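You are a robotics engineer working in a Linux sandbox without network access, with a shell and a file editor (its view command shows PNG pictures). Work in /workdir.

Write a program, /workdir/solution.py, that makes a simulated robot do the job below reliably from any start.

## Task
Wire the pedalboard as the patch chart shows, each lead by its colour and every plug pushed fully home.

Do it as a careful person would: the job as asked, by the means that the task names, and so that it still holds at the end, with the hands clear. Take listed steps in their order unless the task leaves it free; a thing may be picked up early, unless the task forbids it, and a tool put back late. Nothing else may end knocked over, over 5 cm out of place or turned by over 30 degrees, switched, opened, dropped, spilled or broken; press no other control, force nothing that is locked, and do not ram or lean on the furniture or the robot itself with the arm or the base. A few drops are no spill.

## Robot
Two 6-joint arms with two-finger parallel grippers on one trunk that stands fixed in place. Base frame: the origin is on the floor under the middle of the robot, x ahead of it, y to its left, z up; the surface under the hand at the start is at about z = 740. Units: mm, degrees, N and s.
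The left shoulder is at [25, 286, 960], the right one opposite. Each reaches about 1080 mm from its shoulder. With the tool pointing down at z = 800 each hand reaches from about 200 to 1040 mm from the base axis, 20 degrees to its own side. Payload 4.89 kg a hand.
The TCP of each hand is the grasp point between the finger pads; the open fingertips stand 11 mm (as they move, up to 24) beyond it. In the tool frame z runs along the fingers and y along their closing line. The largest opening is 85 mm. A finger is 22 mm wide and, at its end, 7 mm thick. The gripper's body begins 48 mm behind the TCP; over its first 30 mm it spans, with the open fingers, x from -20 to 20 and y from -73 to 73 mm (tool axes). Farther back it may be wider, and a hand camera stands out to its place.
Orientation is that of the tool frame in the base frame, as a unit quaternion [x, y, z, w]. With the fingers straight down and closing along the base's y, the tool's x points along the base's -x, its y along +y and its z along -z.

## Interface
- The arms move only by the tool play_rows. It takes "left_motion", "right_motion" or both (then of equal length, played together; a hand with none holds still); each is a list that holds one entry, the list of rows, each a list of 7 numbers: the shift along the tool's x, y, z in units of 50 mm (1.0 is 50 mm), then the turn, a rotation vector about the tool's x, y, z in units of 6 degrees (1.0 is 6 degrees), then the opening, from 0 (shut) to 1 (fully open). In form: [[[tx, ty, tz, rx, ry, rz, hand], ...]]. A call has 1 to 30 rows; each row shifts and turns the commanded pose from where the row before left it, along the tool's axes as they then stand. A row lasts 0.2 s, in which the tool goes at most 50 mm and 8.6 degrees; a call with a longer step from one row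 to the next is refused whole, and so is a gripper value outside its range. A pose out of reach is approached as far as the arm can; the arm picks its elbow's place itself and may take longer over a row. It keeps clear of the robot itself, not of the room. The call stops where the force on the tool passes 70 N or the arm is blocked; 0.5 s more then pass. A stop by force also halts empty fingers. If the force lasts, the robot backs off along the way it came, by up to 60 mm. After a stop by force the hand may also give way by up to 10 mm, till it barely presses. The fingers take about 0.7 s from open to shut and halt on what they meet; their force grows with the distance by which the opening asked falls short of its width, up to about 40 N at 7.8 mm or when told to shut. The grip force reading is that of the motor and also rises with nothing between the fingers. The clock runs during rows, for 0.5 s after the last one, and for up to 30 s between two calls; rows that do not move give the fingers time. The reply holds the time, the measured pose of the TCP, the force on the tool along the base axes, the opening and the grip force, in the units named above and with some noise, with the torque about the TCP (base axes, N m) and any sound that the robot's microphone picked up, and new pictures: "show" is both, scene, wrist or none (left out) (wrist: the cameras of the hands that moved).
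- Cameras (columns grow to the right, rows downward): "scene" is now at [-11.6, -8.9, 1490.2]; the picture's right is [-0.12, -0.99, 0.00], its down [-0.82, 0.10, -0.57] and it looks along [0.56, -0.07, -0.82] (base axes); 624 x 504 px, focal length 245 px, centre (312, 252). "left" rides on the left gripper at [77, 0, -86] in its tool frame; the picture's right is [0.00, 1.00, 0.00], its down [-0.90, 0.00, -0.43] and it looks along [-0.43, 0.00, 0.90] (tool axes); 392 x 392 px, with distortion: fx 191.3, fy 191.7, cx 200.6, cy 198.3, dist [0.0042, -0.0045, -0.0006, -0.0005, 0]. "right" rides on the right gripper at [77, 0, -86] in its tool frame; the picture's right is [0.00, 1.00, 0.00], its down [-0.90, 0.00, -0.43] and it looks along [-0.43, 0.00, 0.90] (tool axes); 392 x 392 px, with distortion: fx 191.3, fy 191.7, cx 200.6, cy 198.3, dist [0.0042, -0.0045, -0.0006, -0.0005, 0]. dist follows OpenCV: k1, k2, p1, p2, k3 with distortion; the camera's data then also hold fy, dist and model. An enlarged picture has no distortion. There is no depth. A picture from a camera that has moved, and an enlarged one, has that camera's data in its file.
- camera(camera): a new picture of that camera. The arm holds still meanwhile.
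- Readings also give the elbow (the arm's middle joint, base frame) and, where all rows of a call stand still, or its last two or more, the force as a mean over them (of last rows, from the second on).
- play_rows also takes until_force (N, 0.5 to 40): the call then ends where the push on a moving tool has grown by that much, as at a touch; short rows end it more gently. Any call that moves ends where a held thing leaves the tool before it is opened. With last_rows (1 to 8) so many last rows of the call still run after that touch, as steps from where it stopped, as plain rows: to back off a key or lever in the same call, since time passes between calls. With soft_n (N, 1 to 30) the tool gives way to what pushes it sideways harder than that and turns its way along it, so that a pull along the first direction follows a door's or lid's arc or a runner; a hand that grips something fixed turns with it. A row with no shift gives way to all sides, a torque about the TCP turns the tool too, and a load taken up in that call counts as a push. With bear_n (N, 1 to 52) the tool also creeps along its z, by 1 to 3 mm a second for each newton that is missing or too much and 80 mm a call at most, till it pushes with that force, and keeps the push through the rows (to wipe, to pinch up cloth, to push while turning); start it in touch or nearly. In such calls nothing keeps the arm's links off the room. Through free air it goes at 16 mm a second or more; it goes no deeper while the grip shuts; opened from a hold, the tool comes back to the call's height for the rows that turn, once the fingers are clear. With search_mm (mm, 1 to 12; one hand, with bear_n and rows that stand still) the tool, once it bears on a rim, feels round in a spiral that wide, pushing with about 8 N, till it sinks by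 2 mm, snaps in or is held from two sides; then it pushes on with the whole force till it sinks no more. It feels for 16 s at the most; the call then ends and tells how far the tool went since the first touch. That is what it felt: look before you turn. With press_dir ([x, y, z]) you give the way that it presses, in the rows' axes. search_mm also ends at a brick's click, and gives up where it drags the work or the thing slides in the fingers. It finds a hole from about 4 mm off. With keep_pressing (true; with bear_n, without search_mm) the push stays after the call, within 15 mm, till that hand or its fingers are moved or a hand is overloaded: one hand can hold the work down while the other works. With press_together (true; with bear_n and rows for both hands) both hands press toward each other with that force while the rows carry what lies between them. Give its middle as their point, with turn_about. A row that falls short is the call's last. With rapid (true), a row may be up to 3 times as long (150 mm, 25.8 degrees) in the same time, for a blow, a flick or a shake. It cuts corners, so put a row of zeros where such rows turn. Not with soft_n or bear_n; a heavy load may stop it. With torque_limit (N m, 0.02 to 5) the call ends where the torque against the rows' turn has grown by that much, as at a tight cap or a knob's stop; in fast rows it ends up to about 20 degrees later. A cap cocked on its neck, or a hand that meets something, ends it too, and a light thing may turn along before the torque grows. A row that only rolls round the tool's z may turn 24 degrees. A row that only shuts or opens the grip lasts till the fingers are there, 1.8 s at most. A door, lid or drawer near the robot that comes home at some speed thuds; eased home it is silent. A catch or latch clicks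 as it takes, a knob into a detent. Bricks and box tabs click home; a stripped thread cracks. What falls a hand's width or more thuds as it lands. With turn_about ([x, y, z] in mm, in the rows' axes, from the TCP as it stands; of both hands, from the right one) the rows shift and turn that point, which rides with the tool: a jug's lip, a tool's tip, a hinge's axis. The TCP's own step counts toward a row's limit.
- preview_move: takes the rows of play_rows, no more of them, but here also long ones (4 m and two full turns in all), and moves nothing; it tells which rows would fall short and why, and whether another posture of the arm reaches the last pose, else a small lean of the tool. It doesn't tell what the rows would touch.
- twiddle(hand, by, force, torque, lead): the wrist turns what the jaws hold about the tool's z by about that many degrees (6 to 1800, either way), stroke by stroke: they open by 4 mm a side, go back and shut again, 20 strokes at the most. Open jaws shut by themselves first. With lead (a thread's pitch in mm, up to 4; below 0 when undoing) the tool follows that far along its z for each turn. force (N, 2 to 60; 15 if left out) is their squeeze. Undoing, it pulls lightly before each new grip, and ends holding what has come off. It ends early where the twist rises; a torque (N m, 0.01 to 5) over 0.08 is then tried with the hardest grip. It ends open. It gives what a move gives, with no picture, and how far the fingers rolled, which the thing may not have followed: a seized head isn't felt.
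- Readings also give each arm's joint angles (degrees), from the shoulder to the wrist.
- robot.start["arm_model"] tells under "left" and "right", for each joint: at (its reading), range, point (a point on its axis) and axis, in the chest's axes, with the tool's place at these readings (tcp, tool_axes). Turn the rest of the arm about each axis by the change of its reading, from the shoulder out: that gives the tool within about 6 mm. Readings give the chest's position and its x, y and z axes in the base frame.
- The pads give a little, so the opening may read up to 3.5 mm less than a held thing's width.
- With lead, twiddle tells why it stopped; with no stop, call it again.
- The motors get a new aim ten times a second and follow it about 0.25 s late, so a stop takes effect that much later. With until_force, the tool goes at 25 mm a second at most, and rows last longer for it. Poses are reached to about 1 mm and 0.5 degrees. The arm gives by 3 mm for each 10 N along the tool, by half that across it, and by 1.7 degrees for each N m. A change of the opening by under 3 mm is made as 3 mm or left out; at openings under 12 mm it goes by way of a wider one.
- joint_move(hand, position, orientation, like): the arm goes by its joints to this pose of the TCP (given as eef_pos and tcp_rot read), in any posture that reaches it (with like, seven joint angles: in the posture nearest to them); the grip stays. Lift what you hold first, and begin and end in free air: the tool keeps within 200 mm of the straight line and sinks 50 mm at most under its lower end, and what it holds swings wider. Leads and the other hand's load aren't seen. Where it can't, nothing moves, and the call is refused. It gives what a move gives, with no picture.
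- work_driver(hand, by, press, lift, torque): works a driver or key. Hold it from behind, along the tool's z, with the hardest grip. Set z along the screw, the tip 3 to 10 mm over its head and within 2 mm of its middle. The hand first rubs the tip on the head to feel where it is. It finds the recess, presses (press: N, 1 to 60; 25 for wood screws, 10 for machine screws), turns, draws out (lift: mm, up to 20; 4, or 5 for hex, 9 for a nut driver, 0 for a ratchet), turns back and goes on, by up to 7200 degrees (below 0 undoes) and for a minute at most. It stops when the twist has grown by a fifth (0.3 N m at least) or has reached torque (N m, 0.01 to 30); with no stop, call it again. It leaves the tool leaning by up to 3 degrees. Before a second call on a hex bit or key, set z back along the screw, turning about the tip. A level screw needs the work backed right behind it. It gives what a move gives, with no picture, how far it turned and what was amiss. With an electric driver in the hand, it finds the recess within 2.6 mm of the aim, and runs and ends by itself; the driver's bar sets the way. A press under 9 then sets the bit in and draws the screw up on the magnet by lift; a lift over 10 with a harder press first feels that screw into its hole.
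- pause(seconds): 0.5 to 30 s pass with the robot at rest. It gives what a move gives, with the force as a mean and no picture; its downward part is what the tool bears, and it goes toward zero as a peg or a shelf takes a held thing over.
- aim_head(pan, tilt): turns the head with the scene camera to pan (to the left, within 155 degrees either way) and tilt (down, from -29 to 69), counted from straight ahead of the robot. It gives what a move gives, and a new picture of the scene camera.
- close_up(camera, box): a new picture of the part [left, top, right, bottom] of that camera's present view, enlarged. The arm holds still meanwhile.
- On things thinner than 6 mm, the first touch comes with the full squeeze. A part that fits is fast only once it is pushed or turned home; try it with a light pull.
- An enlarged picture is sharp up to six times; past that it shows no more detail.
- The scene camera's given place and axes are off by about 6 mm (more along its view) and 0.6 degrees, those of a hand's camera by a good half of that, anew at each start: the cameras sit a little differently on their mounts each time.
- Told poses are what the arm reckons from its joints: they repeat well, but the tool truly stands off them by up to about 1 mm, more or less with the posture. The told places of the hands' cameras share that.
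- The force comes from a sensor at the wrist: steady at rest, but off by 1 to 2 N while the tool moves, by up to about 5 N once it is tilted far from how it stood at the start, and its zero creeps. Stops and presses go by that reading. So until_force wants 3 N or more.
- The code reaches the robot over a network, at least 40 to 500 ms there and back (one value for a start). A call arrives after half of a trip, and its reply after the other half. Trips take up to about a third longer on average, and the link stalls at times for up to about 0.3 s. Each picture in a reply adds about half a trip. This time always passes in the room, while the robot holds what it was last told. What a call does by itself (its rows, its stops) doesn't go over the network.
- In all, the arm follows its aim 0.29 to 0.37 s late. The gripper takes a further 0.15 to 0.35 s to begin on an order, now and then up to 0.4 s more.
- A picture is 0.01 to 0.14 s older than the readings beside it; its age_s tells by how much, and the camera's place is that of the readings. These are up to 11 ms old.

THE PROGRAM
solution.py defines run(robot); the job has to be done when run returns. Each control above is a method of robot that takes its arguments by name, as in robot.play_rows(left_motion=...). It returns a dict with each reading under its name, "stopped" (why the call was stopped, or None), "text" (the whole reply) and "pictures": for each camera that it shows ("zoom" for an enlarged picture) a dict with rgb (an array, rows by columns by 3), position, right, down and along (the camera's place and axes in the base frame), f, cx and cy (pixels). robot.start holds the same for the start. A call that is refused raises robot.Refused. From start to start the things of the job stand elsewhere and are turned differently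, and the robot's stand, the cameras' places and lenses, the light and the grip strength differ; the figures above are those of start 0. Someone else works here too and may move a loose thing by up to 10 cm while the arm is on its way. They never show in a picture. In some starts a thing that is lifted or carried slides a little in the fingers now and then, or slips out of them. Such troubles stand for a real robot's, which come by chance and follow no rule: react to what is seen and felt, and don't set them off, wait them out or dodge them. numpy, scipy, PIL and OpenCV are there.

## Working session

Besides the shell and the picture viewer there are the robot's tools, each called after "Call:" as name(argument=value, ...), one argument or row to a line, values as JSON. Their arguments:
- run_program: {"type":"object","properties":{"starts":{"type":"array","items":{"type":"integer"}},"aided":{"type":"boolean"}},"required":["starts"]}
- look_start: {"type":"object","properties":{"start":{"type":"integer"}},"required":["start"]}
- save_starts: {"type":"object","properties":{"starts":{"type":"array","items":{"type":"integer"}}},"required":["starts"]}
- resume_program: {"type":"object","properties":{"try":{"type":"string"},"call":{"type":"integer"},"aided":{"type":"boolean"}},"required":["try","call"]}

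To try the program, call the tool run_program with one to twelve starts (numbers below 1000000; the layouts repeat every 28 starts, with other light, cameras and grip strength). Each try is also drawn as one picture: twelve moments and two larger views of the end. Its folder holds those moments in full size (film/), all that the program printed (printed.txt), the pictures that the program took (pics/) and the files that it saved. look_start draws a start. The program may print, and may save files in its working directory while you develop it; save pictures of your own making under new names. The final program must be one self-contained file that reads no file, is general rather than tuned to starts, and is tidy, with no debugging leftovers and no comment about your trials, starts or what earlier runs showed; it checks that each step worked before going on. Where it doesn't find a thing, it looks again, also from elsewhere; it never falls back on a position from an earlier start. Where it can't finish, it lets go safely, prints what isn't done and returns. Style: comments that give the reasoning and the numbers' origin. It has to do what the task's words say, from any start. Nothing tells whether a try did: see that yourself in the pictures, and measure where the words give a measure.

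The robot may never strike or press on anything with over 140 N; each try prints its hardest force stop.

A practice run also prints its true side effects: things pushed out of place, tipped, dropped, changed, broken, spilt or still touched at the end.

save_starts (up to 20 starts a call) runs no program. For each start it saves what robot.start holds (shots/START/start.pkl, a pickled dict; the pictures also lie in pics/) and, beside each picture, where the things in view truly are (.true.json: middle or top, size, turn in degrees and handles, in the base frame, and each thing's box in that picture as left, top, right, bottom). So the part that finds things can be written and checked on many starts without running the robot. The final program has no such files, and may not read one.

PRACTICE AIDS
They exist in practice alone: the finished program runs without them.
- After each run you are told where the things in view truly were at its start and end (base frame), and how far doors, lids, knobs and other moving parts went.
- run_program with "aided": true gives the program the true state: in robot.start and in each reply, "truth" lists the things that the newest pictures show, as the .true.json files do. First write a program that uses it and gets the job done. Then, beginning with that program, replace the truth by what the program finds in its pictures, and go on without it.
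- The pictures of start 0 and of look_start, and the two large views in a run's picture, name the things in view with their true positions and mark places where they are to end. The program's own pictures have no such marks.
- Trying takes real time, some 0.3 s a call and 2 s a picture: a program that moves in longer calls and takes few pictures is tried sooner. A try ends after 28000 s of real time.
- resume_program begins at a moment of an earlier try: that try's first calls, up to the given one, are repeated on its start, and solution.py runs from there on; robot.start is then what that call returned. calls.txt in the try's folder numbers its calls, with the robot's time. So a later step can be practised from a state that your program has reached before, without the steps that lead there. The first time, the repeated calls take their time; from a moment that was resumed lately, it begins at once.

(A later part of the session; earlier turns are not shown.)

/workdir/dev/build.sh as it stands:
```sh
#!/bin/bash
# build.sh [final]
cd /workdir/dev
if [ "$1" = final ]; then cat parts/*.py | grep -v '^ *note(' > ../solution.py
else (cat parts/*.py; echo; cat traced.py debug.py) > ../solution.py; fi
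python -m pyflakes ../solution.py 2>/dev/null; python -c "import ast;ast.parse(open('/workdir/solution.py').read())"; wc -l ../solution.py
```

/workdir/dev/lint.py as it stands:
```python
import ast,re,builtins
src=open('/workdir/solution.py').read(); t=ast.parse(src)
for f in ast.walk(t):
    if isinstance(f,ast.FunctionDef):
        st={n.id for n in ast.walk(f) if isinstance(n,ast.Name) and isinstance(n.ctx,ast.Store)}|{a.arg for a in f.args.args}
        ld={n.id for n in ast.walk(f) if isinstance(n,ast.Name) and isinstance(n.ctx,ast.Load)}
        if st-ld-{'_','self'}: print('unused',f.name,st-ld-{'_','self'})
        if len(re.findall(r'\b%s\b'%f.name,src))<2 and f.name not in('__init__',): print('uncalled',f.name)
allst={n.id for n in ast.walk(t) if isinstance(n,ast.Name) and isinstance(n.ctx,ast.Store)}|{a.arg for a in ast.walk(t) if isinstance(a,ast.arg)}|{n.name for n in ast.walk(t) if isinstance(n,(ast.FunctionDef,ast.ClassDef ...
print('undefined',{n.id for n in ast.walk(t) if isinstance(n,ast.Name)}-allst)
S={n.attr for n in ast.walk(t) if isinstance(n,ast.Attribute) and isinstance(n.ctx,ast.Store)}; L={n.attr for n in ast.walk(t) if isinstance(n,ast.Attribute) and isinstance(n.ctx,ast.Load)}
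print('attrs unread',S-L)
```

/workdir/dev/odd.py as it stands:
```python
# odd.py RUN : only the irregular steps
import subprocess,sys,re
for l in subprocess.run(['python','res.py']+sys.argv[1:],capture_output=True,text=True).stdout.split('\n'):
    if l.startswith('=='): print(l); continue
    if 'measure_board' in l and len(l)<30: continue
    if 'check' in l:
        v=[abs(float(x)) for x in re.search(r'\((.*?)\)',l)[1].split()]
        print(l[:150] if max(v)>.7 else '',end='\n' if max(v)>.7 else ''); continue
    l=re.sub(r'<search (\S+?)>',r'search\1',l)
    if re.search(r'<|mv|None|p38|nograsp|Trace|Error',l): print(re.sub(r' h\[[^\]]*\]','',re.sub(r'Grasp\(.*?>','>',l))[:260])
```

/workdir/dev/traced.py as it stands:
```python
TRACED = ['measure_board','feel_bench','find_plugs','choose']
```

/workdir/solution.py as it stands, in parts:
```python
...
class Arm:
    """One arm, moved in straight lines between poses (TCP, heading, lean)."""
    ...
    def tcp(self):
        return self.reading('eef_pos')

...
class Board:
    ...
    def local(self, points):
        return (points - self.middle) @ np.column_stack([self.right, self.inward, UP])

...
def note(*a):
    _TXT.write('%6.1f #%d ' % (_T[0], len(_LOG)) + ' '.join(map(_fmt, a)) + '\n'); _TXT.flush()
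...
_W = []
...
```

View /workdir/dev/t.png

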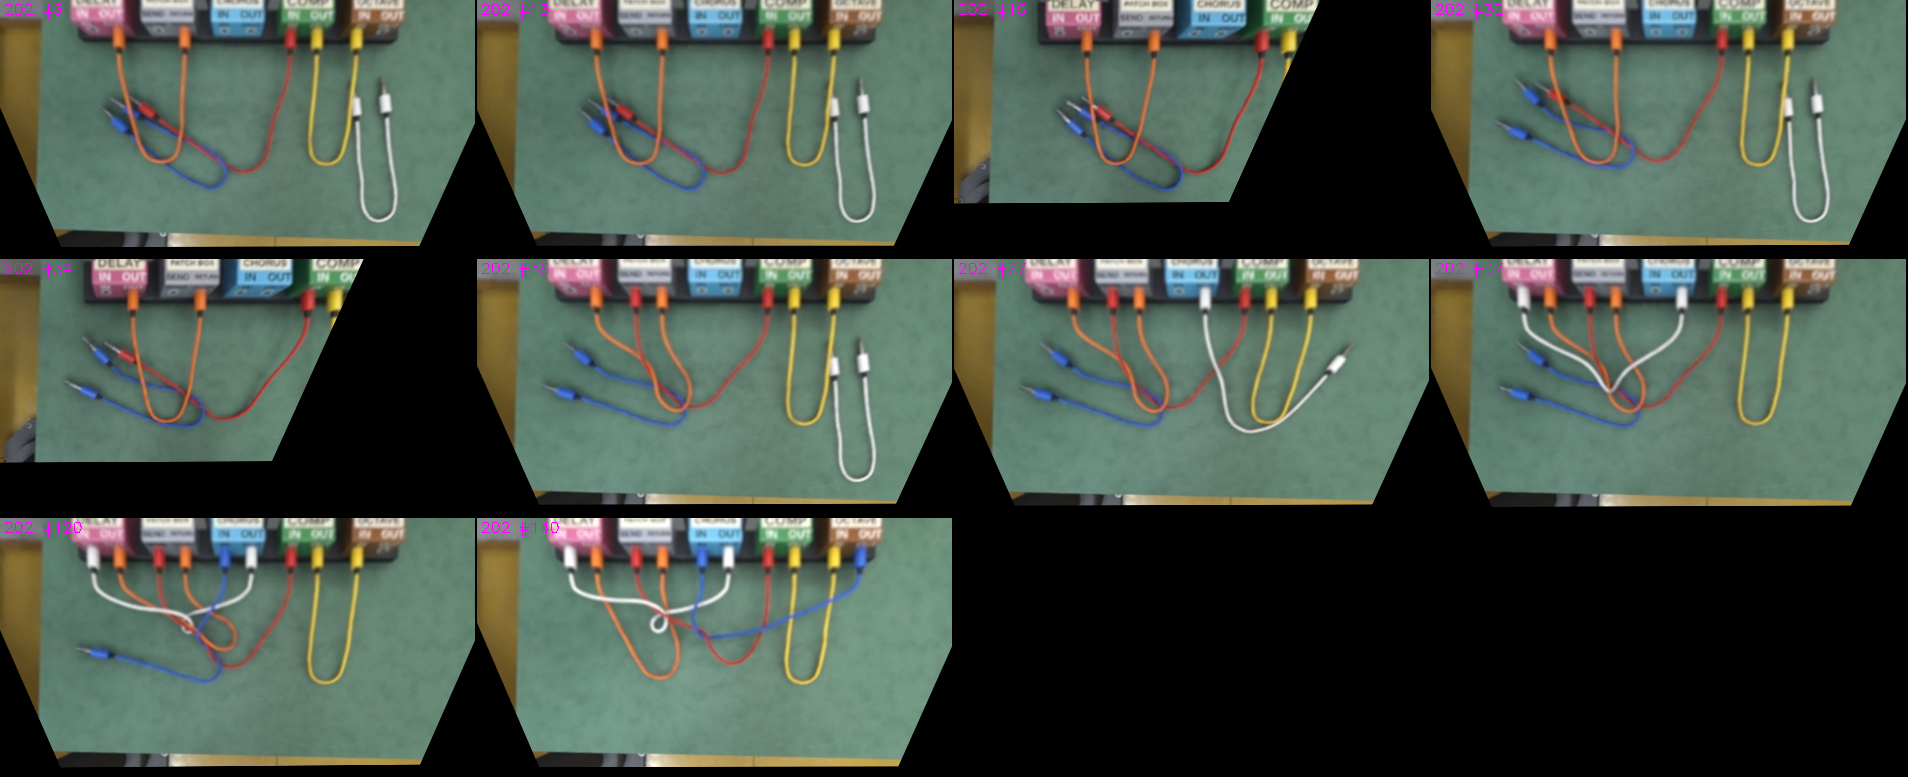

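```bash
cd /workdir/dev; cp -r parts old/parts_v5; ./build.sh final; python lint.py; ./build.sh
```

```text
1570 ../solution.py
undefined set()
attrs unread set()
1642 ../solution.py
```

Call:
run_program(
  starts=[212,213,214,215,216,217,218,219,220,221,222,223],
)

```text
start 212: the program ran to its end; ended at 691 s after 249 calls; force stops 0; side effects: none; picture: runs/030_start212/film.png
truly, at the start (base frame, mm): red patch lead middle [618.0, -130.0, 743.0]; red patch plug middle [678.0, -24.0, 747.0], turned -40.0 degrees; red patch plug middle [714.0, -55.0, 747.0], turned -40.0 degrees; yellow patch lead middle [733.0, -243.0, 743.0]; yellow patch plug middle [806.0, -146.0, 747.0], turned -49.0 degrees; yellow patch plug middle [838.0, -182.0, 747.0], turned -49.0 degrees; blue patch lead middle [492.0, -14.0, 743.0]; blue patch plug middle [562.0, 85.0, 747.0], turned -47.0 degrees; blue patch plug middle [595.0, 50.0, 747.0], turned -47.0 degrees; white patch lead middle [774.0, -350.0, 743.0]; white patch plug middle [838.0, -247.0, 747.0], turned -43.0 degrees; white patch plug middle [873.0, -279.0, 747.0], turned -43.0 degrees; orange patch lead middle [663.0, -177.0, 743.0]; orange patch plug middle [737.0, -81.0, 747.0], turned -50.0 degrees; orange patch plug middle [768.0, -118.0, 747.0], turned -50.0 degrees; patch chart middle [996.0, 147.0, 963.0], turned -45.0 degrees
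truly, at the end (base frame, mm): red patch lead middle [711.0, -106.0, 762.0]; red patch plug middle [714.0, 37.0, 784.0], turned -43.0 degrees; red patch plug middle [853.0, -93.0, 784.0], turned -43.0 degrees; yellow patch lead middle [800.0, -168.0, 784.0]; yellow patch plug middle [880.0, -119.0, 784.0], turned -44.0 degrees; yellow patch plug middle [922.0, -158.0, 784.0], turned -44.0 degrees; blue patch lead middle [795.0, -168.0, 786.0]; blue patch plug middle [950.0, -184.0, 784.0], turned -43.0 degrees; blue patch plug middle [783.0, -28.0, 784.0], turned -43.0 degrees; white patch lead middle [681.0, -56.0, 782.0]; white patch plug middle [811.0, -54.0, 784.0], turned -43.0 degrees; white patch plug middle [644.0, 101.0, 784.0], turned -42.0 degrees; orange patch lead middle [630.0, -43.0, 763.0]; orange patch plug middle [672.0, 75.0, 784.0], turned -43.0 degrees; orange patch plug middle [742.0, 11.0, 784.0], turned -43.0 degrees; pedalboard middle [848.0, 14.0, 780.0], turned -43.0 degrees
All leads are plugged as the chart shows, and seen fully home.

start 213: the program ran to its end; ended at 904 s after 270 calls; force stops 0; side effects: none; picture: runs/030_start213/film.png
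truly, at the start (base frame, mm): red patch lead middle [564.0, -107.0, 743.0]; red patch plug middle [610.0, 6.0, 747.0], turned -33.0 degrees; red patch plug middle [650.0, -21.0, 747.0], turned -33.0 degrees; yellow patch lead middle [740.0, -242.0, 743.0]; yellow patch plug middle [775.0, -126.0, 747.0], turned -28.0 degrees; yellow patch plug middle [817.0, -148.0, 747.0], turned -28.0 degrees; blue patch lead middle [479.0, -70.0, 743.0]; blue patch plug middle [505.0, 48.0, 747.0], turned -24.0 degrees; blue patch plug middle [549.0, 29.0, 747.0], turned -24.0 degrees; white patch lead middle [775.0, -340.0, 743.0]; white patch plug middle [825.0, -230.0, 747.0], turned -35.0 degrees; white patch plug middle [864.0, -258.0, 747.0], turned -35.0 degrees; orange patch lead middle [630.0, -157.0, 743.0]; orange patch plug middle [702.0, -59.0, 747.0], turned -48.0 degrees; orange patch plug middle [734.0, -94.0, 747.0], turned -48.0 degrees; patch chart middle [961.0, 183.0, 963.0], turned -45.0 degrees
truly, at the end (base frame, mm): red patch lead middle [669.0, -61.0, 761.0]; red patch plug middle [670.0, 81.0, 784.0], turned -42.0 degrees; red patch plug middle [811.0, -46.0, 784.0], turned -43.0 degrees; yellow patch lead middle [782.0, -178.0, 763.0]; yellow patch plug middle [839.0, -72.0, 784.0], turned -42.0 degrees; yellow patch plug middle [881.0, -110.0, 784.0], turned -42.0 degrees; blue patch lead middle [766.0, -124.0, 776.0]; blue patch plug middle [909.0, -136.0, 784.0], turned -43.0 degrees; blue patch plug middle [741.0, 17.0, 784.0], turned -42.0 degrees; white patch lead middle [624.0, 1.0, 781.0]; white patch plug middle [768.0, -8.0, 784.0], turned -43.0 degrees; white patch plug middle [600.0, 145.0, 784.0], turned -42.0 degrees; orange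 patch lead middle [584.0, 3.0, 763.0]; orange patch plug middle [628.0, 120.0, 784.0], turned -42.0 degrees; orange patch plug middle [698.0, 56.0, 784.0], turned -42.0 degrees; pedalboard middle [805.0, 60.0, 780.0], turned -42.0 degrees
All leads are plugged as the chart shows, and seen fully home.

start 214: the program ran to its end; ended at 799 s after 266 calls; force stops 0; side effects: none; picture: runs/030_start214/film.png
truly, at the start (base frame, mm): red patch lead middle [571.0, 27.0, 743.0]; red patch plug middle [635.0, 131.0, 747.0], turned -43.0 degrees; red patch plug middle [670.0, 99.0, 747.0], turned -43.0 degrees; yellow patch lead middle [716.0, -86.0, 744.0]; yellow patch plug middle [806.0, -4.0, 747.0], turned -60.0 degrees; yellow patch plug middle [830.0, -47.0, 747.0], turned -61.0 degrees; blue patch lead middle [480.0, 133.0, 743.0]; blue patch plug middle [565.0, 219.0, 747.0], turned -56.0 degrees; blue patch plug middle [592.0, 180.0, 747.0], turned -56.0 degrees; white patch lead middle [897.0, -234.0, 743.0]; white patch plug middle [923.0, -115.0, 747.0], turned -24.0 degrees; white patch plug middle [966.0, -134.0, 747.0], turned -24.0 degrees; orange patch lead middle [653.0, -76.0, 744.0]; orange patch plug middle [701.0, 37.0, 747.0], turned -34.0 degrees; orange patch plug middle [740.0, 6.0, 747.0], turned -33.0 degrees; patch chart middle [996.0, 289.0, 963.0], turned -45.0 degrees
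truly, at the end (base frame, mm): red patch lead middle [713.0, 61.0, 763.0]; red patch plug middle [728.0, 192.0, 784.0], turned -45.0 degrees; red patch plug middle [862.0, 57.0, 784.0], turned -46.0 degrees; yellow patch lead middle [815.0, 2.0, 765.0]; yellow patch plug middle [889.0, 29.0, 784.0], turned -45.0 degrees; yellow patch plug middle [928.0, -11.0, 784.0], turned -46.0 degrees; blue patch lead middle [814.0, -18.0, 775.0]; blue patch plug middle [955.0, -38.0, 784.0], turned -46.0 degrees; blue patch plug middle [795.0, 124.0, 784.0], turned -45.0 degrees; white patch lead middle [679.0, 114.0, 782.0]; white patch plug middle [822.0, 97.0, 784.0], turned -46.0 degrees; white patch plug middle [661.0, 259.0, 784.0], turned -45.0 degrees; orange patch lead middle [712.0, 103.0, 769.0]; orange patch plug middle [688.0, 232.0, 784.0], turned -45.0 degrees; orange patch plug middle [754.0, 164.0, 784.0], turned -45.0 degrees; pedalboard middle [862.0, 163.0, 780.0], turned -45.0 degrees
Setback: stopped beside the plug.
All leads are plugged as the chart shows, and seen fully home.

start 215: the program ran to its end; ended at 743 s after 251 calls; force stops 0; side effects: none; picture: runs/030_start215/film.png
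truly, at the start (base frame, mm): red patch lead middle [568.0, -36.0, 743.0]; red patch plug middle [630.0, 69.0, 747.0], turned -42.0 degrees; red patch plug middle [666.0, 37.0, 747.0], turned -42.0 degrees; yellow patch lead middle [703.0, -156.0, 743.0]; yellow patch plug middle [753.0, -46.0, 747.0], turned -36.0 degrees; yellow patch plug middle [792.0, -74.0, 747.0], turned -36.0 degrees; blue patch lead middle [461.0, 58.0, 743.0]; blue patch plug middle [515.0, 166.0, 747.0], turned -38.0 degrees; blue patch plug middle [553.0, 137.0, 747.0], turned -38.0 degrees; white patch lead middle [784.0, -241.0, 743.0]; white patch plug middle [863.0, -148.0, 747.0], turned -52.0 degrees; white patch plug middle [892.0, -186.0, 747.0], turned -52.0 degrees; orange patch lead middle [640.0, -67.0, 743.0]; orange patch plug middle [707.0, 34.0, 747.0], turned -45.0 degrees; orange patch plug middle [741.0, 0.0, 747.0], turned -45.0 degrees; patch chart middle [972.0, 252.0, 963.0], turned -45.0 degrees
truly, at the end (base frame, mm): red patch lead middle [666.0, 16.0, 763.0]; red patch plug middle [680.0, 158.0, 784.0], turned -47.0 degrees; red patch plug middle [809.0, 19.0, 784.0], turned -48.0 degrees; yellow patch lead middle [769.0, -110.0, 763.0]; yellow patch plug middle [835.0, -9.0, 784.0], turned -47.0 degrees; yellow patch plug middle [873.0, -51.0, 784.0], turned -47.0 degrees; blue patch lead middle [757.0, -55.0, 777.0]; blue patch plug middle [899.0, -79.0, 784.0], turned -48.0 degrees; blue patch plug middle [745.0, 88.0, 784.0], turned -47.0 degrees; white patch lead middle [628.0, 82.0, 782.0]; white patch plug middle [770.0, 60.0, 784.0], turned -48.0 degrees; white patch plug middle [616.0, 228.0, 784.0], turned -47.0 degrees; orange patch lead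 middle [590.0, 86.0, 762.0]; orange patch plug middle [642.0, 200.0, 784.0], turned -47.0 degrees; orange patch plug middle [706.0, 130.0, 784.0], turned -47.0 degrees; pedalboard middle [813.0, 125.0, 780.0], turned -47.0 degrees
All leads are plugged as the chart shows, and seen fully home.

start 216: the program ran to its end; ended at 968 s after 295 calls; force stops 0; side effects: none; picture: runs/030_start216/film.png
truly, at the start (base frame, mm): red patch lead middle [482.0, -129.0, 743.0]; red patch plug middle [528.0, -17.0, 747.0], turned -32.0 degrees; red patch plug middle [568.0, -42.0, 747.0], turned -32.0 degrees; yellow patch lead middle [625.0, -232.0, 743.0]; yellow patch plug middle [692.0, -132.0, 747.0], turned -44.0 degrees; yellow patch plug middle [727.0, -165.0, 747.0], turned -44.0 degrees; blue patch lead middle [460.0, -27.0, 743.0]; blue patch plug middle [484.0, 92.0, 747.0], turned -23.0 degrees; blue patch plug middle [528.0, 74.0, 747.0], turned -23.0 degrees; white patch lead middle [640.0, -308.0, 743.0]; white patch plug middle [728.0, -224.0, 747.0], turned -59.0 degrees; white patch plug middle [753.0, -265.0, 747.0], turned -59.0 degrees; orange patch lead middle [542.0, -172.0, 743.0]; orange patch plug middle [616.0, -75.0, 747.0], turned -50.0 degrees; orange patch plug middle [646.0, -112.0, 747.0], turned -50.0 degrees; pedalboard middle [741.0, 45.0, 780.0], turned -44.0 degrees
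truly, at the end (base frame, mm): red patch lead middle [600.0, -72.0, 764.0]; red patch plug middle [608.0, 71.0, 784.0], turned -44.0 degrees; red patch plug middle [743.0, -62.0, 784.0], turned -45.0 degrees; yellow patch lead middle [707.0, -190.0, 763.0]; yellow patch plug middle [770.0, -88.0, 784.0], turned -44.0 degrees; yellow patch plug middle [811.0, -128.0, 784.0], turned -44.0 degrees; blue patch lead middle [679.0, -128.0, 778.0]; blue patch plug middle [838.0, -155.0, 784.0], turned -45.0 degrees; blue patch plug middle [675.0, 5.0, 784.0], turned -45.0 degrees; white patch lead middle [560.0, -17.0, 778.0]; white patch plug middle [702.0, -22.0, 784.0], turned -45.0 degrees; white patch plug middle [540.0, 138.0, 784.0], turned -44.0 degrees; orange patch lead middle [559.0, -21.0, 778.0]; orange patch plug middle [567.0, 111.0, 784.0], turned -44.0 degrees; orange patch plug middle [635.0, 45.0, 784.0], turned -44.0 degrees; pedalboard middle [741.0, 45.0, 780.0], turned -44.0 degrees
All leads are plugged as the chart shows, and seen fully home.

start 217: the program ran to its end; ended at 775 s after 256 calls; force stops 0; side effects: none; picture: runs/030_start217/film.png
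truly, at the start (base frame, mm): red patch lead middle [517.0, -137.0, 744.0]; red patch plug middle [568.0, -25.0, 747.0], turned -37.0 degrees; red patch plug middle [605.0, -55.0, 747.0], turned -36.0 degrees; yellow patch lead middle [682.0, -294.0, 745.0]; yellow patch plug middle [703.0, -174.0, 747.0], turned -23.0 degrees; yellow patch plug middle [747.0, -191.0, 747.0], turned -22.0 degrees; blue patch lead middle [429.0, -43.0, 743.0]; blue patch plug middle [497.0, 57.0, 747.0], turned -46.0 degrees; blue patch plug middle [531.0, 22.0, 747.0], turned -46.0 degrees; white patch lead middle [710.0, -301.0, 746.0]; white patch plug middle [803.0, -222.0, 747.0], turned -59.0 degrees; white patch plug middle [824.0, -262.0, 747.0], turned -62.0 degrees; orange patch lead middle [564.0, -175.0, 745.0]; orange patch plug middle [641.0, -84.0, 747.0], turned -48.0 degrees; orange patch plug middle [672.0, -116.0, 747.0], turned -53.0 degrees; pedalboard middle [789.0, 0.0, 780.0], turned -44.0 degrees
truly, at the end (base frame, mm): red patch lead middle [661.0, -100.0, 769.0]; red patch plug middle [656.0, 27.0, 784.0], turned 136.0 degrees; red patch plug middle [792.0, -105.0, 784.0], turned 135.0 degrees; yellow patch lead middle [738.0, -179.0, 781.0]; yellow patch plug middle [819.0, -132.0, 784.0], turned -45.0 degrees; yellow patch plug middle [859.0, -172.0, 784.0], turned -45.0 degrees; blue patch lead middle [733.0, -180.0, 784.0]; blue patch plug middle [887.0, -198.0, 784.0], turned -44.0 degrees; blue patch plug middle [724.0, -39.0, 784.0], turned -44.0 degrees; white patch lead middle [621.0, -65.0, 780.0]; white patch plug middle [751.0, -66.0, 784.0], turned -44.0 degrees; white patch plug middle [588.0, 93.0, 784.0], turned -44.0 degrees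; orange patch lead middle [594.0, -63.0, 762.0]; orange patch plug middle [616.0, 67.0, 784.0], turned -44.0 degrees; orange patch plug middle [683.0, 1.0, 784.0], turned -44.0 degrees; pedalboard middle [790.0, 1.0, 780.0], turned -44.0 degrees
All leads are plugged as the chart shows, and seen fully home.

start 218: the program ran to its end; ended at 786 s after 278 calls; force stops 0; side effects: none; picture: runs/030_start218/film.png
truly, at the start (base frame, mm): red patch lead middle [594.0, -167.0, 747.0]; red patch plug middle [636.0, -56.0, 747.0], turned 164.0 degrees; red patch plug middle [675.0, -85.0, 748.0], turned 129.0 degrees; yellow patch lead middle [733.0, -350.0, 749.0]; yellow patch plug middle [772.0, -239.0, 747.0], turned 164.0 degrees; yellow patch plug middle [795.0, -252.0, 748.0], turned 140.0 degrees; blue patch lead middle [499.0, -123.0, 743.0]; blue patch plug middle [517.0, -3.0, 747.0], turned -20.0 degrees; blue patch plug middle [551.0, -16.0, 747.0], turned -15.0 degrees; white patch lead middle [722.0, -329.0, 746.0]; white patch plug middle [827.0, -286.0, 749.0], turned 121.0 degrees; white patch plug middle [842.0, -310.0, 747.0], turned 95.0 degrees; orange patch lead middle [608.0, -222.0, 743.0]; orange patch plug middle [677.0, -122.0, 747.0], turned -47.0 degrees; orange patch plug middle [710.0, -157.0, 747.0], turned -47.0 degrees
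truly, at the end (base frame, mm): red patch lead middle [676.0, -139.0, 761.0]; red patch plug middle [690.0, 3.0, 784.0], turned -47.0 degrees; red patch plug middle [819.0, -137.0, 784.0], turned -47.0 degrees; yellow patch lead middle [769.0, -186.0, 780.0]; yellow patch plug middle [845.0, -165.0, 784.0], turned 133.0 degrees; yellow patch plug middle [883.0, -206.0, 784.0], turned 132.0 degrees; blue patch lead middle [778.0, -197.0, 781.0]; blue patch plug middle [909.0, -234.0, 784.0], turned -48.0 degrees; blue patch plug middle [754.0, -67.0, 784.0], turned -47.0 degrees; white patch lead middle [675.0, -81.0, 779.0]; white patch plug middle [780.0, -95.0, 784.0], turned 133.0 degrees; white patch plug middle [625.0, 72.0, 784.0], turned 134.0 degrees; orange patch lead middle [598.0, -66.0, 761.0]; orange patch plug middle [651.0, 45.0, 784.0], turned -47.0 degrees; orange patch plug middle [716.0, -25.0, 784.0], turned -47.0 degrees; pedalboard middle [822.0, -30.0, 780.0], turned -47.0 degrees
Setback: stopped beside the plug.
All leads are plugged as the chart shows, and seen fully home.

start 219: the program ran to its end; ended at 739 s after 267 calls; force stops 0; side effects: none; picture: runs/030_start219/film.png
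truly, at the start (base frame, mm): red patch lead middle [527.0, -100.0, 743.0]; red patch plug middle [590.0, 3.0, 747.0], turned -43.0 degrees; red patch plug middle [626.0, -29.0, 747.0], turned -43.0 degrees; yellow patch lead middle [625.0, -219.0, 743.0]; yellow patch plug middle [724.0, -150.0, 747.0], turned -67.0 degrees; yellow patch plug middle [743.0, -194.0, 747.0], turned -67.0 degrees; blue patch lead middle [444.0, -47.0, 743.0]; blue patch plug middle [480.0, 69.0, 747.0], turned -29.0 degrees; blue patch plug middle [522.0, 46.0, 747.0], turned -29.0 degrees; white patch lead middle [726.0, -318.0, 743.0]; white patch plug middle [795.0, -218.0, 747.0], turned -46.0 degrees; white patch plug middle [828.0, -252.0, 747.0], turned -46.0 degrees; orange patch lead middle [575.0, -154.0, 743.0]; orange patch plug middle [654.0, -62.0, 747.0], turned -52.0 degrees; orange patch plug middle [684.0, -100.0, 747.0], turned -52.0 degrees; pedalboard middle [785.0, 0.0, 780.0], turned -45.0 degrees
truly, at the end (base frame, mm): red patch lead middle [641.0, -111.0, 763.0]; red patch plug middle [651.0, 27.0, 784.0], turned -45.0 degrees; red patch plug middle [786.0, -107.0, 784.0], turned -45.0 degrees; yellow patch lead middle [730.0, -180.0, 781.0]; yellow patch plug middle [812.0, -134.0, 784.0], turned -45.0 degrees; yellow patch plug middle [853.0, -174.0, 784.0], turned -45.0 degrees; blue patch lead middle [725.0, -181.0, 784.0]; blue patch plug middle [880.0, -201.0, 784.0], turned -45.0 degrees; blue patch plug middle [718.0, -40.0, 784.0], turned -45.0 degrees; white patch lead middle [616.0, -65.0, 781.0]; white patch plug middle [745.0, -67.0, 784.0], turned -45.0 degrees; white patch plug middle [584.0, 94.0, 784.0], turned -45.0 degrees; orange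 patch lead middle [577.0, -58.0, 762.0]; orange patch plug middle [611.0, 67.0, 784.0], turned -45.0 degrees; orange patch plug middle [678.0, 0.0, 784.0], turned -45.0 degrees; pedalboard middle [785.0, 0.0, 780.0], turned -45.0 degrees
All leads are plugged as the chart shows, and seen fully home.

start 220: the program ran to its end; ended at 667 s after 253 calls; force stops 0; side effects: none; picture: runs/030_start220/film.png
truly, at the start (base frame, mm): red patch lead middle [497.0, -42.0, 743.0]; red patch plug middle [570.0, 56.0, 747.0], turned -48.0 degrees; red patch plug middle [602.0, 20.0, 747.0], turned -48.0 degrees; yellow patch lead middle [622.0, -190.0, 743.0]; yellow patch plug middle [703.0, -100.0, 747.0], turned -54.0 degrees; yellow patch plug middle [732.0, -139.0, 747.0], turned -54.0 degrees; blue patch lead middle [409.0, 80.0, 743.0]; blue patch plug middle [510.0, 148.0, 747.0], turned -68.0 degrees; blue patch plug middle [528.0, 103.0, 747.0], turned -68.0 degrees; white patch lead middle [758.0, -264.0, 743.0]; white patch plug middle [836.0, -171.0, 747.0], turned -51.0 degrees; white patch plug middle [866.0, -209.0, 747.0], turned -51.0 degrees; orange patch lead middle [597.0, -101.0, 743.0]; orange patch plug middle [674.0, -7.0, 747.0], turned -51.0 degrees; orange patch plug middle [704.0, -44.0, 747.0], turned -51.0 degrees; patch chart middle [925.0, 218.0, 963.0], turned -45.0 degrees
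truly, at the end (base frame, mm): red patch lead middle [623.0, -27.0, 761.0]; red patch plug middle [632.0, 115.0, 784.0], turned -45.0 degrees; red patch plug middle [765.0, -21.0, 784.0], turned -46.0 degrees; yellow patch lead middle [730.0, -150.0, 763.0]; yellow patch plug middle [792.0, -48.0, 784.0], turned -46.0 degrees; yellow patch plug middle [832.0, -88.0, 784.0], turned -46.0 degrees; blue patch lead middle [716.0, -95.0, 776.0]; blue patch plug middle [858.0, -115.0, 784.0], turned -46.0 degrees; blue patch plug middle [699.0, 47.0, 784.0], turned -45.0 degrees; white patch lead middle [583.0, 38.0, 780.0]; white patch plug middle [726.0, 20.0, 784.0], turned -46.0 degrees; white patch plug middle [566.0, 183.0, 784.0], turned -46.0 degrees; orange patch lead middle [542.0, 42.0, 763.0]; orange patch plug middle [593.0, 156.0, 784.0], turned -45.0 degrees; orange patch plug middle [659.0, 88.0, 784.0], turned -46.0 degrees; pedalboard middle [766.0, 86.0, 780.0], turned -46.0 degrees
All leads are plugged as the chart shows, and seen fully home.

start 221: the program ran to its end; ended at 745 s after 245 calls; force stops 0; side effects: none; picture: runs/030_start221/film.png
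truly, at the start (base frame, mm): red patch lead middle [560.0, -83.0, 745.0]; red patch plug middle [610.0, 22.0, 748.0], turned 160.0 degrees; red patch plug middle [651.0, -8.0, 747.0], turned 125.0 degrees; yellow patch lead middle [738.0, -179.0, 743.0]; yellow patch plug middle [814.0, -84.0, 747.0], turned -50.0 degrees; yellow patch plug middle [845.0, -120.0, 747.0], turned -50.0 degrees; blue patch lead middle [487.0, 79.0, 743.0]; blue patch plug middle [572.0, 165.0, 747.0], turned -56.0 degrees; blue patch plug middle [599.0, 125.0, 747.0], turned -56.0 degrees; white patch lead middle [822.0, -252.0, 743.0]; white patch plug middle [918.0, -177.0, 747.0], turned -63.0 degrees; white patch plug middle [939.0, -220.0, 747.0], turned -63.0 degrees; orange patch lead middle [674.0, -104.0, 743.0]; orange patch plug middle [759.0, -16.0, 747.0], turned -52.0 degrees; orange patch plug middle [784.0, -56.0, 747.0], turned -58.0 degrees; power valve middle [970.0, -388.0, 790.0], turned -60.0 degrees
truly, at the end (base frame, mm): red patch lead middle [718.0, -17.0, 780.0]; red patch plug middle [707.0, 109.0, 784.0], turned 136.0 degrees; red patch plug middle [843.0, -23.0, 784.0], turned 136.0 degrees; yellow patch lead middle [810.0, -153.0, 763.0]; yellow patch plug middle [870.0, -50.0, 784.0], turned -44.0 degrees; yellow patch plug middle [911.0, -89.0, 784.0], turned -44.0 degrees; blue patch lead middle [781.0, -95.0, 781.0]; blue patch plug middle [939.0, -116.0, 784.0], turned -45.0 degrees; blue patch plug middle [775.0, 43.0, 784.0], turned -44.0 degrees; white patch lead middle [665.0, 18.0, 786.0]; white patch plug middle [802.0, 16.0, 784.0], turned -44.0 degrees; white patch plug middle [639.0, 175.0, 784.0], turned -44.0 degrees; orange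 patch lead middle [620.0, 33.0, 762.0]; orange patch plug middle [666.0, 149.0, 784.0], turned -44.0 degrees; orange patch plug middle [734.0, 83.0, 784.0], turned -44.0 degrees; pedalboard middle [841.0, 84.0, 780.0], turned -44.0 degrees
All leads are plugged as the chart shows, and seen fully home.

start 222: the program ran to its end; ended at 798 s after 277 calls; force stops 0; side effects: none; picture: runs/030_start222/film.png
truly, at the start (base frame, mm): red patch lead middle [557.0, -55.0, 743.0]; red patch plug middle [592.0, 61.0, 747.0], turned -28.0 degrees; red patch plug middle [635.0, 38.0, 747.0], turned -28.0 degrees; yellow patch lead middle [689.0, -200.0, 744.0]; yellow patch plug middle [735.0, -92.0, 747.0], turned -36.0 degrees; yellow patch plug middle [777.0, -112.0, 747.0], turned -36.0 degrees; blue patch lead middle [468.0, 12.0, 743.0]; blue patch plug middle [502.0, 128.0, 747.0], turned -28.0 degrees; blue patch plug middle [544.0, 106.0, 747.0], turned -28.0 degrees; white patch lead middle [710.0, -238.0, 744.0]; white patch plug middle [809.0, -171.0, 747.0], turned -65.0 degrees; white patch plug middle [825.0, -202.0, 747.0], turned -63.0 degrees; orange patch lead middle [613.0, -123.0, 743.0]; orange patch plug middle [678.0, -21.0, 747.0], turned -44.0 degrees; orange patch plug middle [712.0, -54.0, 747.0], turned -44.0 degrees; pointer knob middle [848.0, -437.0, 748.0], turned -15.0 degrees
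truly, at the end (base frame, mm): red patch lead middle [641.0, -34.0, 762.0]; red patch plug middle [652.0, 98.0, 784.0], turned -45.0 degrees; red patch plug middle [787.0, -36.0, 784.0], turned -45.0 degrees; yellow patch lead middle [734.0, -93.0, 779.0]; yellow patch plug middle [814.0, -63.0, 784.0], turned -45.0 degrees; yellow patch plug middle [854.0, -103.0, 784.0], turned -46.0 degrees; blue patch lead middle [750.0, -95.0, 775.0]; blue patch plug middle [881.0, -129.0, 784.0], turned -46.0 degrees; blue patch plug middle [720.0, 31.0, 784.0], turned -45.0 degrees; white patch lead middle [631.0, 15.0, 780.0]; white patch plug middle [585.0, 165.0, 784.0], turned -44.0 degrees; white patch plug middle [746.0, 5.0, 784.0], turned -45.0 degrees; orange patch lead middle [619.0, 5.0, 766.0]; orange patch plug middle [612.0, 139.0, 784.0], turned -44.0 degrees; orange patch plug middle [679.0, 72.0, 784.0], turned -45.0 degrees; pedalboard middle [786.0, 71.0, 780.0], turned -45.0 degrees
Setback: stopped beside the plug.
Setback: stopped beside the plug.
All leads are plugged as the chart shows, and seen fully home.

start 223: the program ran to its end; ended at 718 s after 250 calls; force stops 0; side effects: none; picture: runs/030_start223/film.png
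truly, at the start (base frame, mm): red patch lead middle [558.0, -46.0, 743.0]; red patch plug middle [603.0, 67.0, 747.0], turned -33.0 degrees; red patch plug middle [643.0, 41.0, 747.0], turned -33.0 degrees; yellow patch lead middle [714.0, -162.0, 743.0]; yellow patch plug middle [756.0, -48.0, 747.0], turned -32.0 degrees; yellow patch plug middle [797.0, -73.0, 747.0], turned -32.0 degrees; blue patch lead middle [450.0, 72.0, 743.0]; blue patch plug middle [537.0, 156.0, 747.0], turned -57.0 degrees; blue patch plug middle [563.0, 116.0, 747.0], turned -57.0 degrees; white patch lead middle [800.0, -256.0, 743.0]; white patch plug middle [860.0, -150.0, 747.0], turned -41.0 degrees; white patch plug middle [896.0, -181.0, 747.0], turned -41.0 degrees; orange patch lead middle [647.0, -102.0, 743.0]; orange patch plug middle [687.0, 13.0, 747.0], turned -31.0 degrees; orange patch plug middle [728.0, -12.0, 747.0], turned -31.0 degrees; patch chart middle [961.0, 253.0, 963.0], turned -45.0 degrees
truly, at the end (base frame, mm): red patch lead middle [673.0, -5.0, 761.0]; red patch plug middle [680.0, 137.0, 784.0], turned -44.0 degrees; red patch plug middle [815.0, 4.0, 784.0], turned -45.0 degrees; yellow patch lead middle [781.0, -126.0, 763.0]; yellow patch plug middle [843.0, -23.0, 784.0], turned -45.0 degrees; yellow patch plug middle [883.0, -63.0, 784.0], turned -45.0 degrees; blue patch lead middle [767.0, -72.0, 777.0]; blue patch plug middle [910.0, -89.0, 784.0], turned -45.0 degrees; blue patch plug middle [748.0, 70.0, 784.0], turned -44.0 degrees; white patch lead middle [632.0, 59.0, 781.0]; white patch plug middle [775.0, 44.0, 784.0], turned -45.0 degrees; white patch plug middle [612.0, 204.0, 784.0], turned -45.0 degrees; orange patch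 lead middle [591.0, 62.0, 763.0]; orange patch plug middle [639.0, 177.0, 784.0], turned -44.0 degrees; orange patch plug middle [707.0, 111.0, 784.0], turned -45.0 degrees; pedalboard middle [814.0, 111.0, 780.0], turned -45.0 degrees
All leads are plugged as the chart shows, and seen fully home.
```

```bash
cd /workdir/dev; python odd.py 030 | cut -c1-230; for s in 214 218 222; do echo == $s; grep -B7 "PRINT Setback" ../runs/030_start$s/log.txt | cut -c1-190; done; grep -c -E "still on|unhook" ../runs/030*/log.txt | grep -v ":0"
```

```text
== 030_start212
#158 white@[ 170. -134.]/-2/0.98 5 <closer white@[ 170. -134.]/-2/0.98 white@[ 170. -133.]/-2/0.69 gone False> | L0 r5.0 E j(0.0,1.0) p33S d29.4 F20.3
== 030_start213
#182 blue@[-166. -134.]/13/0.74 4 <closer blue@[-166. -134.]/13/0.74 blue@[-166. -132.]/13/0.77 gone False> | L0 r5.0 E cov j(-0.0,0.6) p33S d28.7 F15.3
== 030_start214
#121 red@[ -89. -119.]/3/0.95 6 | L8 r5.0 E cov <!! stopped beside the plug.>
== 030_start215
#137 red@[ -80. -103.]/51/1.00 2 | L0 r5.0 E cov <still on the pin> j(-0.2,-2.2) p33S d29.8 F17.9
#224 white@[256. -98.]/-52/1.16 0 | L0 r5.0 dip2.4 j(-0.1,-1.6) p13! d9.2 F-1.7 p13! d10.4 F-2.1 p33! d20.1 F-6.5 p38S d31.1 F18.3
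== 030_start216
#246 white@[ 177. -139.]/-10/0.64 5 <closer white@[ 177. -139.]/-10/0.64 white@[ 180. -137.]/-8/0.63 gone False> | L0 r5.0 E cov j(-0.6,1.0) p33S d29.1 F13.1
== 030_start217
#201 blue@[-200. -105.]/0/1.02 4 | L0 r5.0 E cov <still on the pin> j(0.1,0.9) p13! d5.8 F0.5 p33S d28.5 F14.6
== 030_start218
#117 red@[-82. -85.]/3/0.98 6 <closer red@[-82. -85.]/3/0.98 red@[-83. -83.]/5/0.86 gone False> | L0 r5.0 E cov j(-0.3,-0.6) p33S d29.2 F10.6
#161 white@[ 191. -104.]/-20/0.87 5 <closer white@[ 191. -104.]/-20/0.87 white@[ 190. -106.]/-18/0.88 gone False> | L0 r-0.5 E <!! stopped beside the plug.>
#174 white@[ 206. -117.]/-48/1.12 5 | L0 r-3.5 <drag white@[ 205. -116.]/-48/1.18 -30.0 >
== 030_start219
#135 red@[-189.  -26.]/57/0.82 2 | nograsp <drag red@[-190.  -26.]/57/0.91 49.0 >
== 030_start220
== 030_start221
== 030_start222
#202 white@[209. -76.]/-18/1.07 5 | L0 r-1.5 E cov <!! stopped beside the plug.>
#236 white@[194. -77.]/-27/1.09 0 | L0 r5.0 E cov <!! stopped beside the plug.>
== 030_start223
== 214
 332.2 #123 closer red@[ -89. -119.]/3/0.95 red@[ -89. -117.]/3/1.03 gone False
 332.2 #123 grasp Grasp(red@[ -89. -117.]/3/1.03 lean 8 room 5.0 open 24.0 aside 0.0 entry [-25.  -1.   0.]) covered True
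 336.4 #124     go:139<travel:919<take:1243 [-104.7 -152.8   68.4] F [ 0.3 -1.4 -0.7] gap 0.0
 341.2 #125     go:139<feel:911<take:1244 [ -88.  -125.     0.1] F [-0.6 -1.6 -1.3] gap 0.0
 343.0 #126     grip:158<take:1245<plug_in:1425 [ -88.  -125.1   -0.1] F [-0.3 -1.4 -1.2] gap 24.0
 345.3 #127     go:139<take:1247<plug_in:1425 [ -88.2 -123.3   -7.6] F [-0.1 -1.1  1.3] gap 24.0 stopped in row 8 (right hand): the force on the tool changed by as muc
 347.5 #128     go:139<feel:911<take:1248 [ -88.7 -122.5  -10.6] F [-0.1 -0.6  4.5] gap 23.6 stopped in row 5 (right hand): the force on the tool changed by as muc
 347.5 #128 PRINT Setback: stopped beside the plug.
== 218
 411.8 #163 closer white@[ 191. -104.]/-20/0.87 white@[ 190. -106.]/-18/0.88 gone False
 411.8 #163 grasp Grasp(white@[ 190. -106.]/-18/0.88 lean 0 room -0.5 open 18.5 aside 2.8 entry [5. 3. 0.]) covered False
 415.7 #164     go:139<travel:919<take:1243 [ 190.8 -102.7   67.1] F [ 0.1 -0.1 -0.3] gap 0.0
 419.5 #165     go:139<feel:911<take:1244 [ 186.5 -106.3   -0.4] F [0.3 0.9 0. ] gap 0.0
 420.9 #166     grip:158<take:1245<plug_in:1425 [ 186.5 -106.4   -0.6] F [0.5 0.6 0.2] gap 18.9
 423.2 #167     go:139<take:1247<plug_in:1425 [ 186.7 -106.7  -11.5] F [-0.2  0.1  0.7] gap 18.9 stopped in row 8 (right hand): the force on the tool changed by as muc
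 424.9 #168     go:139<feel:911<take:1248 [ 186.3 -106.5  -11.7] F [0.1 0.3 1.8] gap 18.9 stopped in row 4 (right hand): the force on the tool changed by as muc
 424.9 #168 PRINT Setback: stopped beside the plug.
== 222
 572.9 #204 closer white@[209. -76.]/-18/1.07 white@[208. -76.]/-16/1.22 gone False
 572.9 #204 grasp Grasp(white@[208. -76.]/-16/1.22 lean 0 room -1.5 open 17.5 aside 3.3 entry [ 4. -7.  0.]) covered True
 576.8 #205     go:139<travel:919<take:1243 [213.8 -79.9  66.7] F [0.  0.4 1.3] gap 0.0
 580.8 #206     go:139<feel:911<take:1244 [204.  -77.6  -0.9] F [0.8 0.1 0.8] gap 0.0
 582.2 #207     grip:158<take:1245<plug_in:1425 [204.1 -77.7  -0.7] F [ 1.1 -0.6  0.7] gap 17.9
 584.6 #208     go:139<take:1247<plug_in:1425 [203.7 -77.3 -11.2] F [ 0.6 -0.   2.2] gap 17.9 stopped in row 9 (right hand): the force on the tool changed by as muc
 586.5 #209     go:139<feel:911<take:1248 [204.3 -77.  -11.6] F [ 0.3 -0.3  1.8] gap 17.9 stopped in row 4 (right hand): the force on the tool changed by as muc
 586.5 #209 PRINT Setback: stopped beside the plug.
--
 682.3 #238 closer white@[194. -77.]/-27/1.09 white@[193. -77.]/-26/1.23 gone False
 682.3 #238 grasp Grasp(white@[193. -77.]/-26/1.23 lean 0 room 5.0 open 24.0 aside 0.0 entry [-4. -8.  0.]) covered True
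 686.2 #239     go:139<travel:919<take:1243 [194.3 -86.7  67.4] F [0.1 0.5 0.9] gap 0.0
 690.1 #240     go:139<feel:911<take:1244 [191.5 -79.3  -0.9] F [ 0.4 -0.1  0.3] gap 0.0
 691.5 #241     grip:158<take:1245<plug_in:1425 [191.5 -79.5  -1. ] F [ 0.8 -0.3  0.4] gap 24.1
 693.3 #242     go:139<take:1247<plug_in:1425 [191.8 -79.7  -5.4] F [ 0.1 -0.4  1.3] gap 24.1 stopped in row 6 (right hand): the force on the tool changed by as muc
 695.0 #243     go:139<feel:911<take:1248 [192.  -79.5  -5.4] F [-0.1 -0.1  1.6] gap 24.1 stopped in row 5 (right hand): the force on the tool changed by as muc
 695.0 #243 PRINT Setback: stopped beside the plug.
../runs/030_start215/log.txt:1
../runs/030_start217/log.txt:1
```

```bash
cd /workdir/dev; cat > inject.txt <<'E'

# ---- practice only: let the held plug fall somewhere on its way
_play = Arm.play
_RNG = []
def _dropping(self, rows, **options):
    w = _W[0] if _W else None
    fr, names = _sys._getframe(1), []
    while fr: names.append(fr.f_code.co_name); fr = fr.f_back
    if not _RNG: _RNG.append(np.random.default_rng(int(abs(self.robot.start['pictures']['scene']['rgb'].sum())))); _RNG.append(0)
    rng = _RNG[0]
    if w and w.hold is not None and self.gap > 10 and _RNG[1] < 4 and self.tcp[2] < 900 and (
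            'carry' in names and rng.random() < 0.22 or 'line_up' in names and rng.random() < 0.04):
        k = int(rng.integers(min(2, len(rows)), len(rows) + 1)); _RNG[1] += 1
        _play(self, rows[:k], **options)
        _play(self, [[0, 0, 0, 0, 0, 0, 0.35]]); _play(self, [[0, 0, 0, 0, 0, 0, 0.35]] * 3); _play(self, [[0, 0, 0, 0, 0, 0, 0.]])
        note('PRINT INJECTED drop at', w.board.local(self.tcp), 'gap', self.gap)
        self.reply['stopped'] = 'dropped'
        return
    _play(self, rows, **options)
Arm.play = _dropping
E
./build.sh; cat inject.txt >> ../solution.py
```

```text
1642 ../solution.py
```

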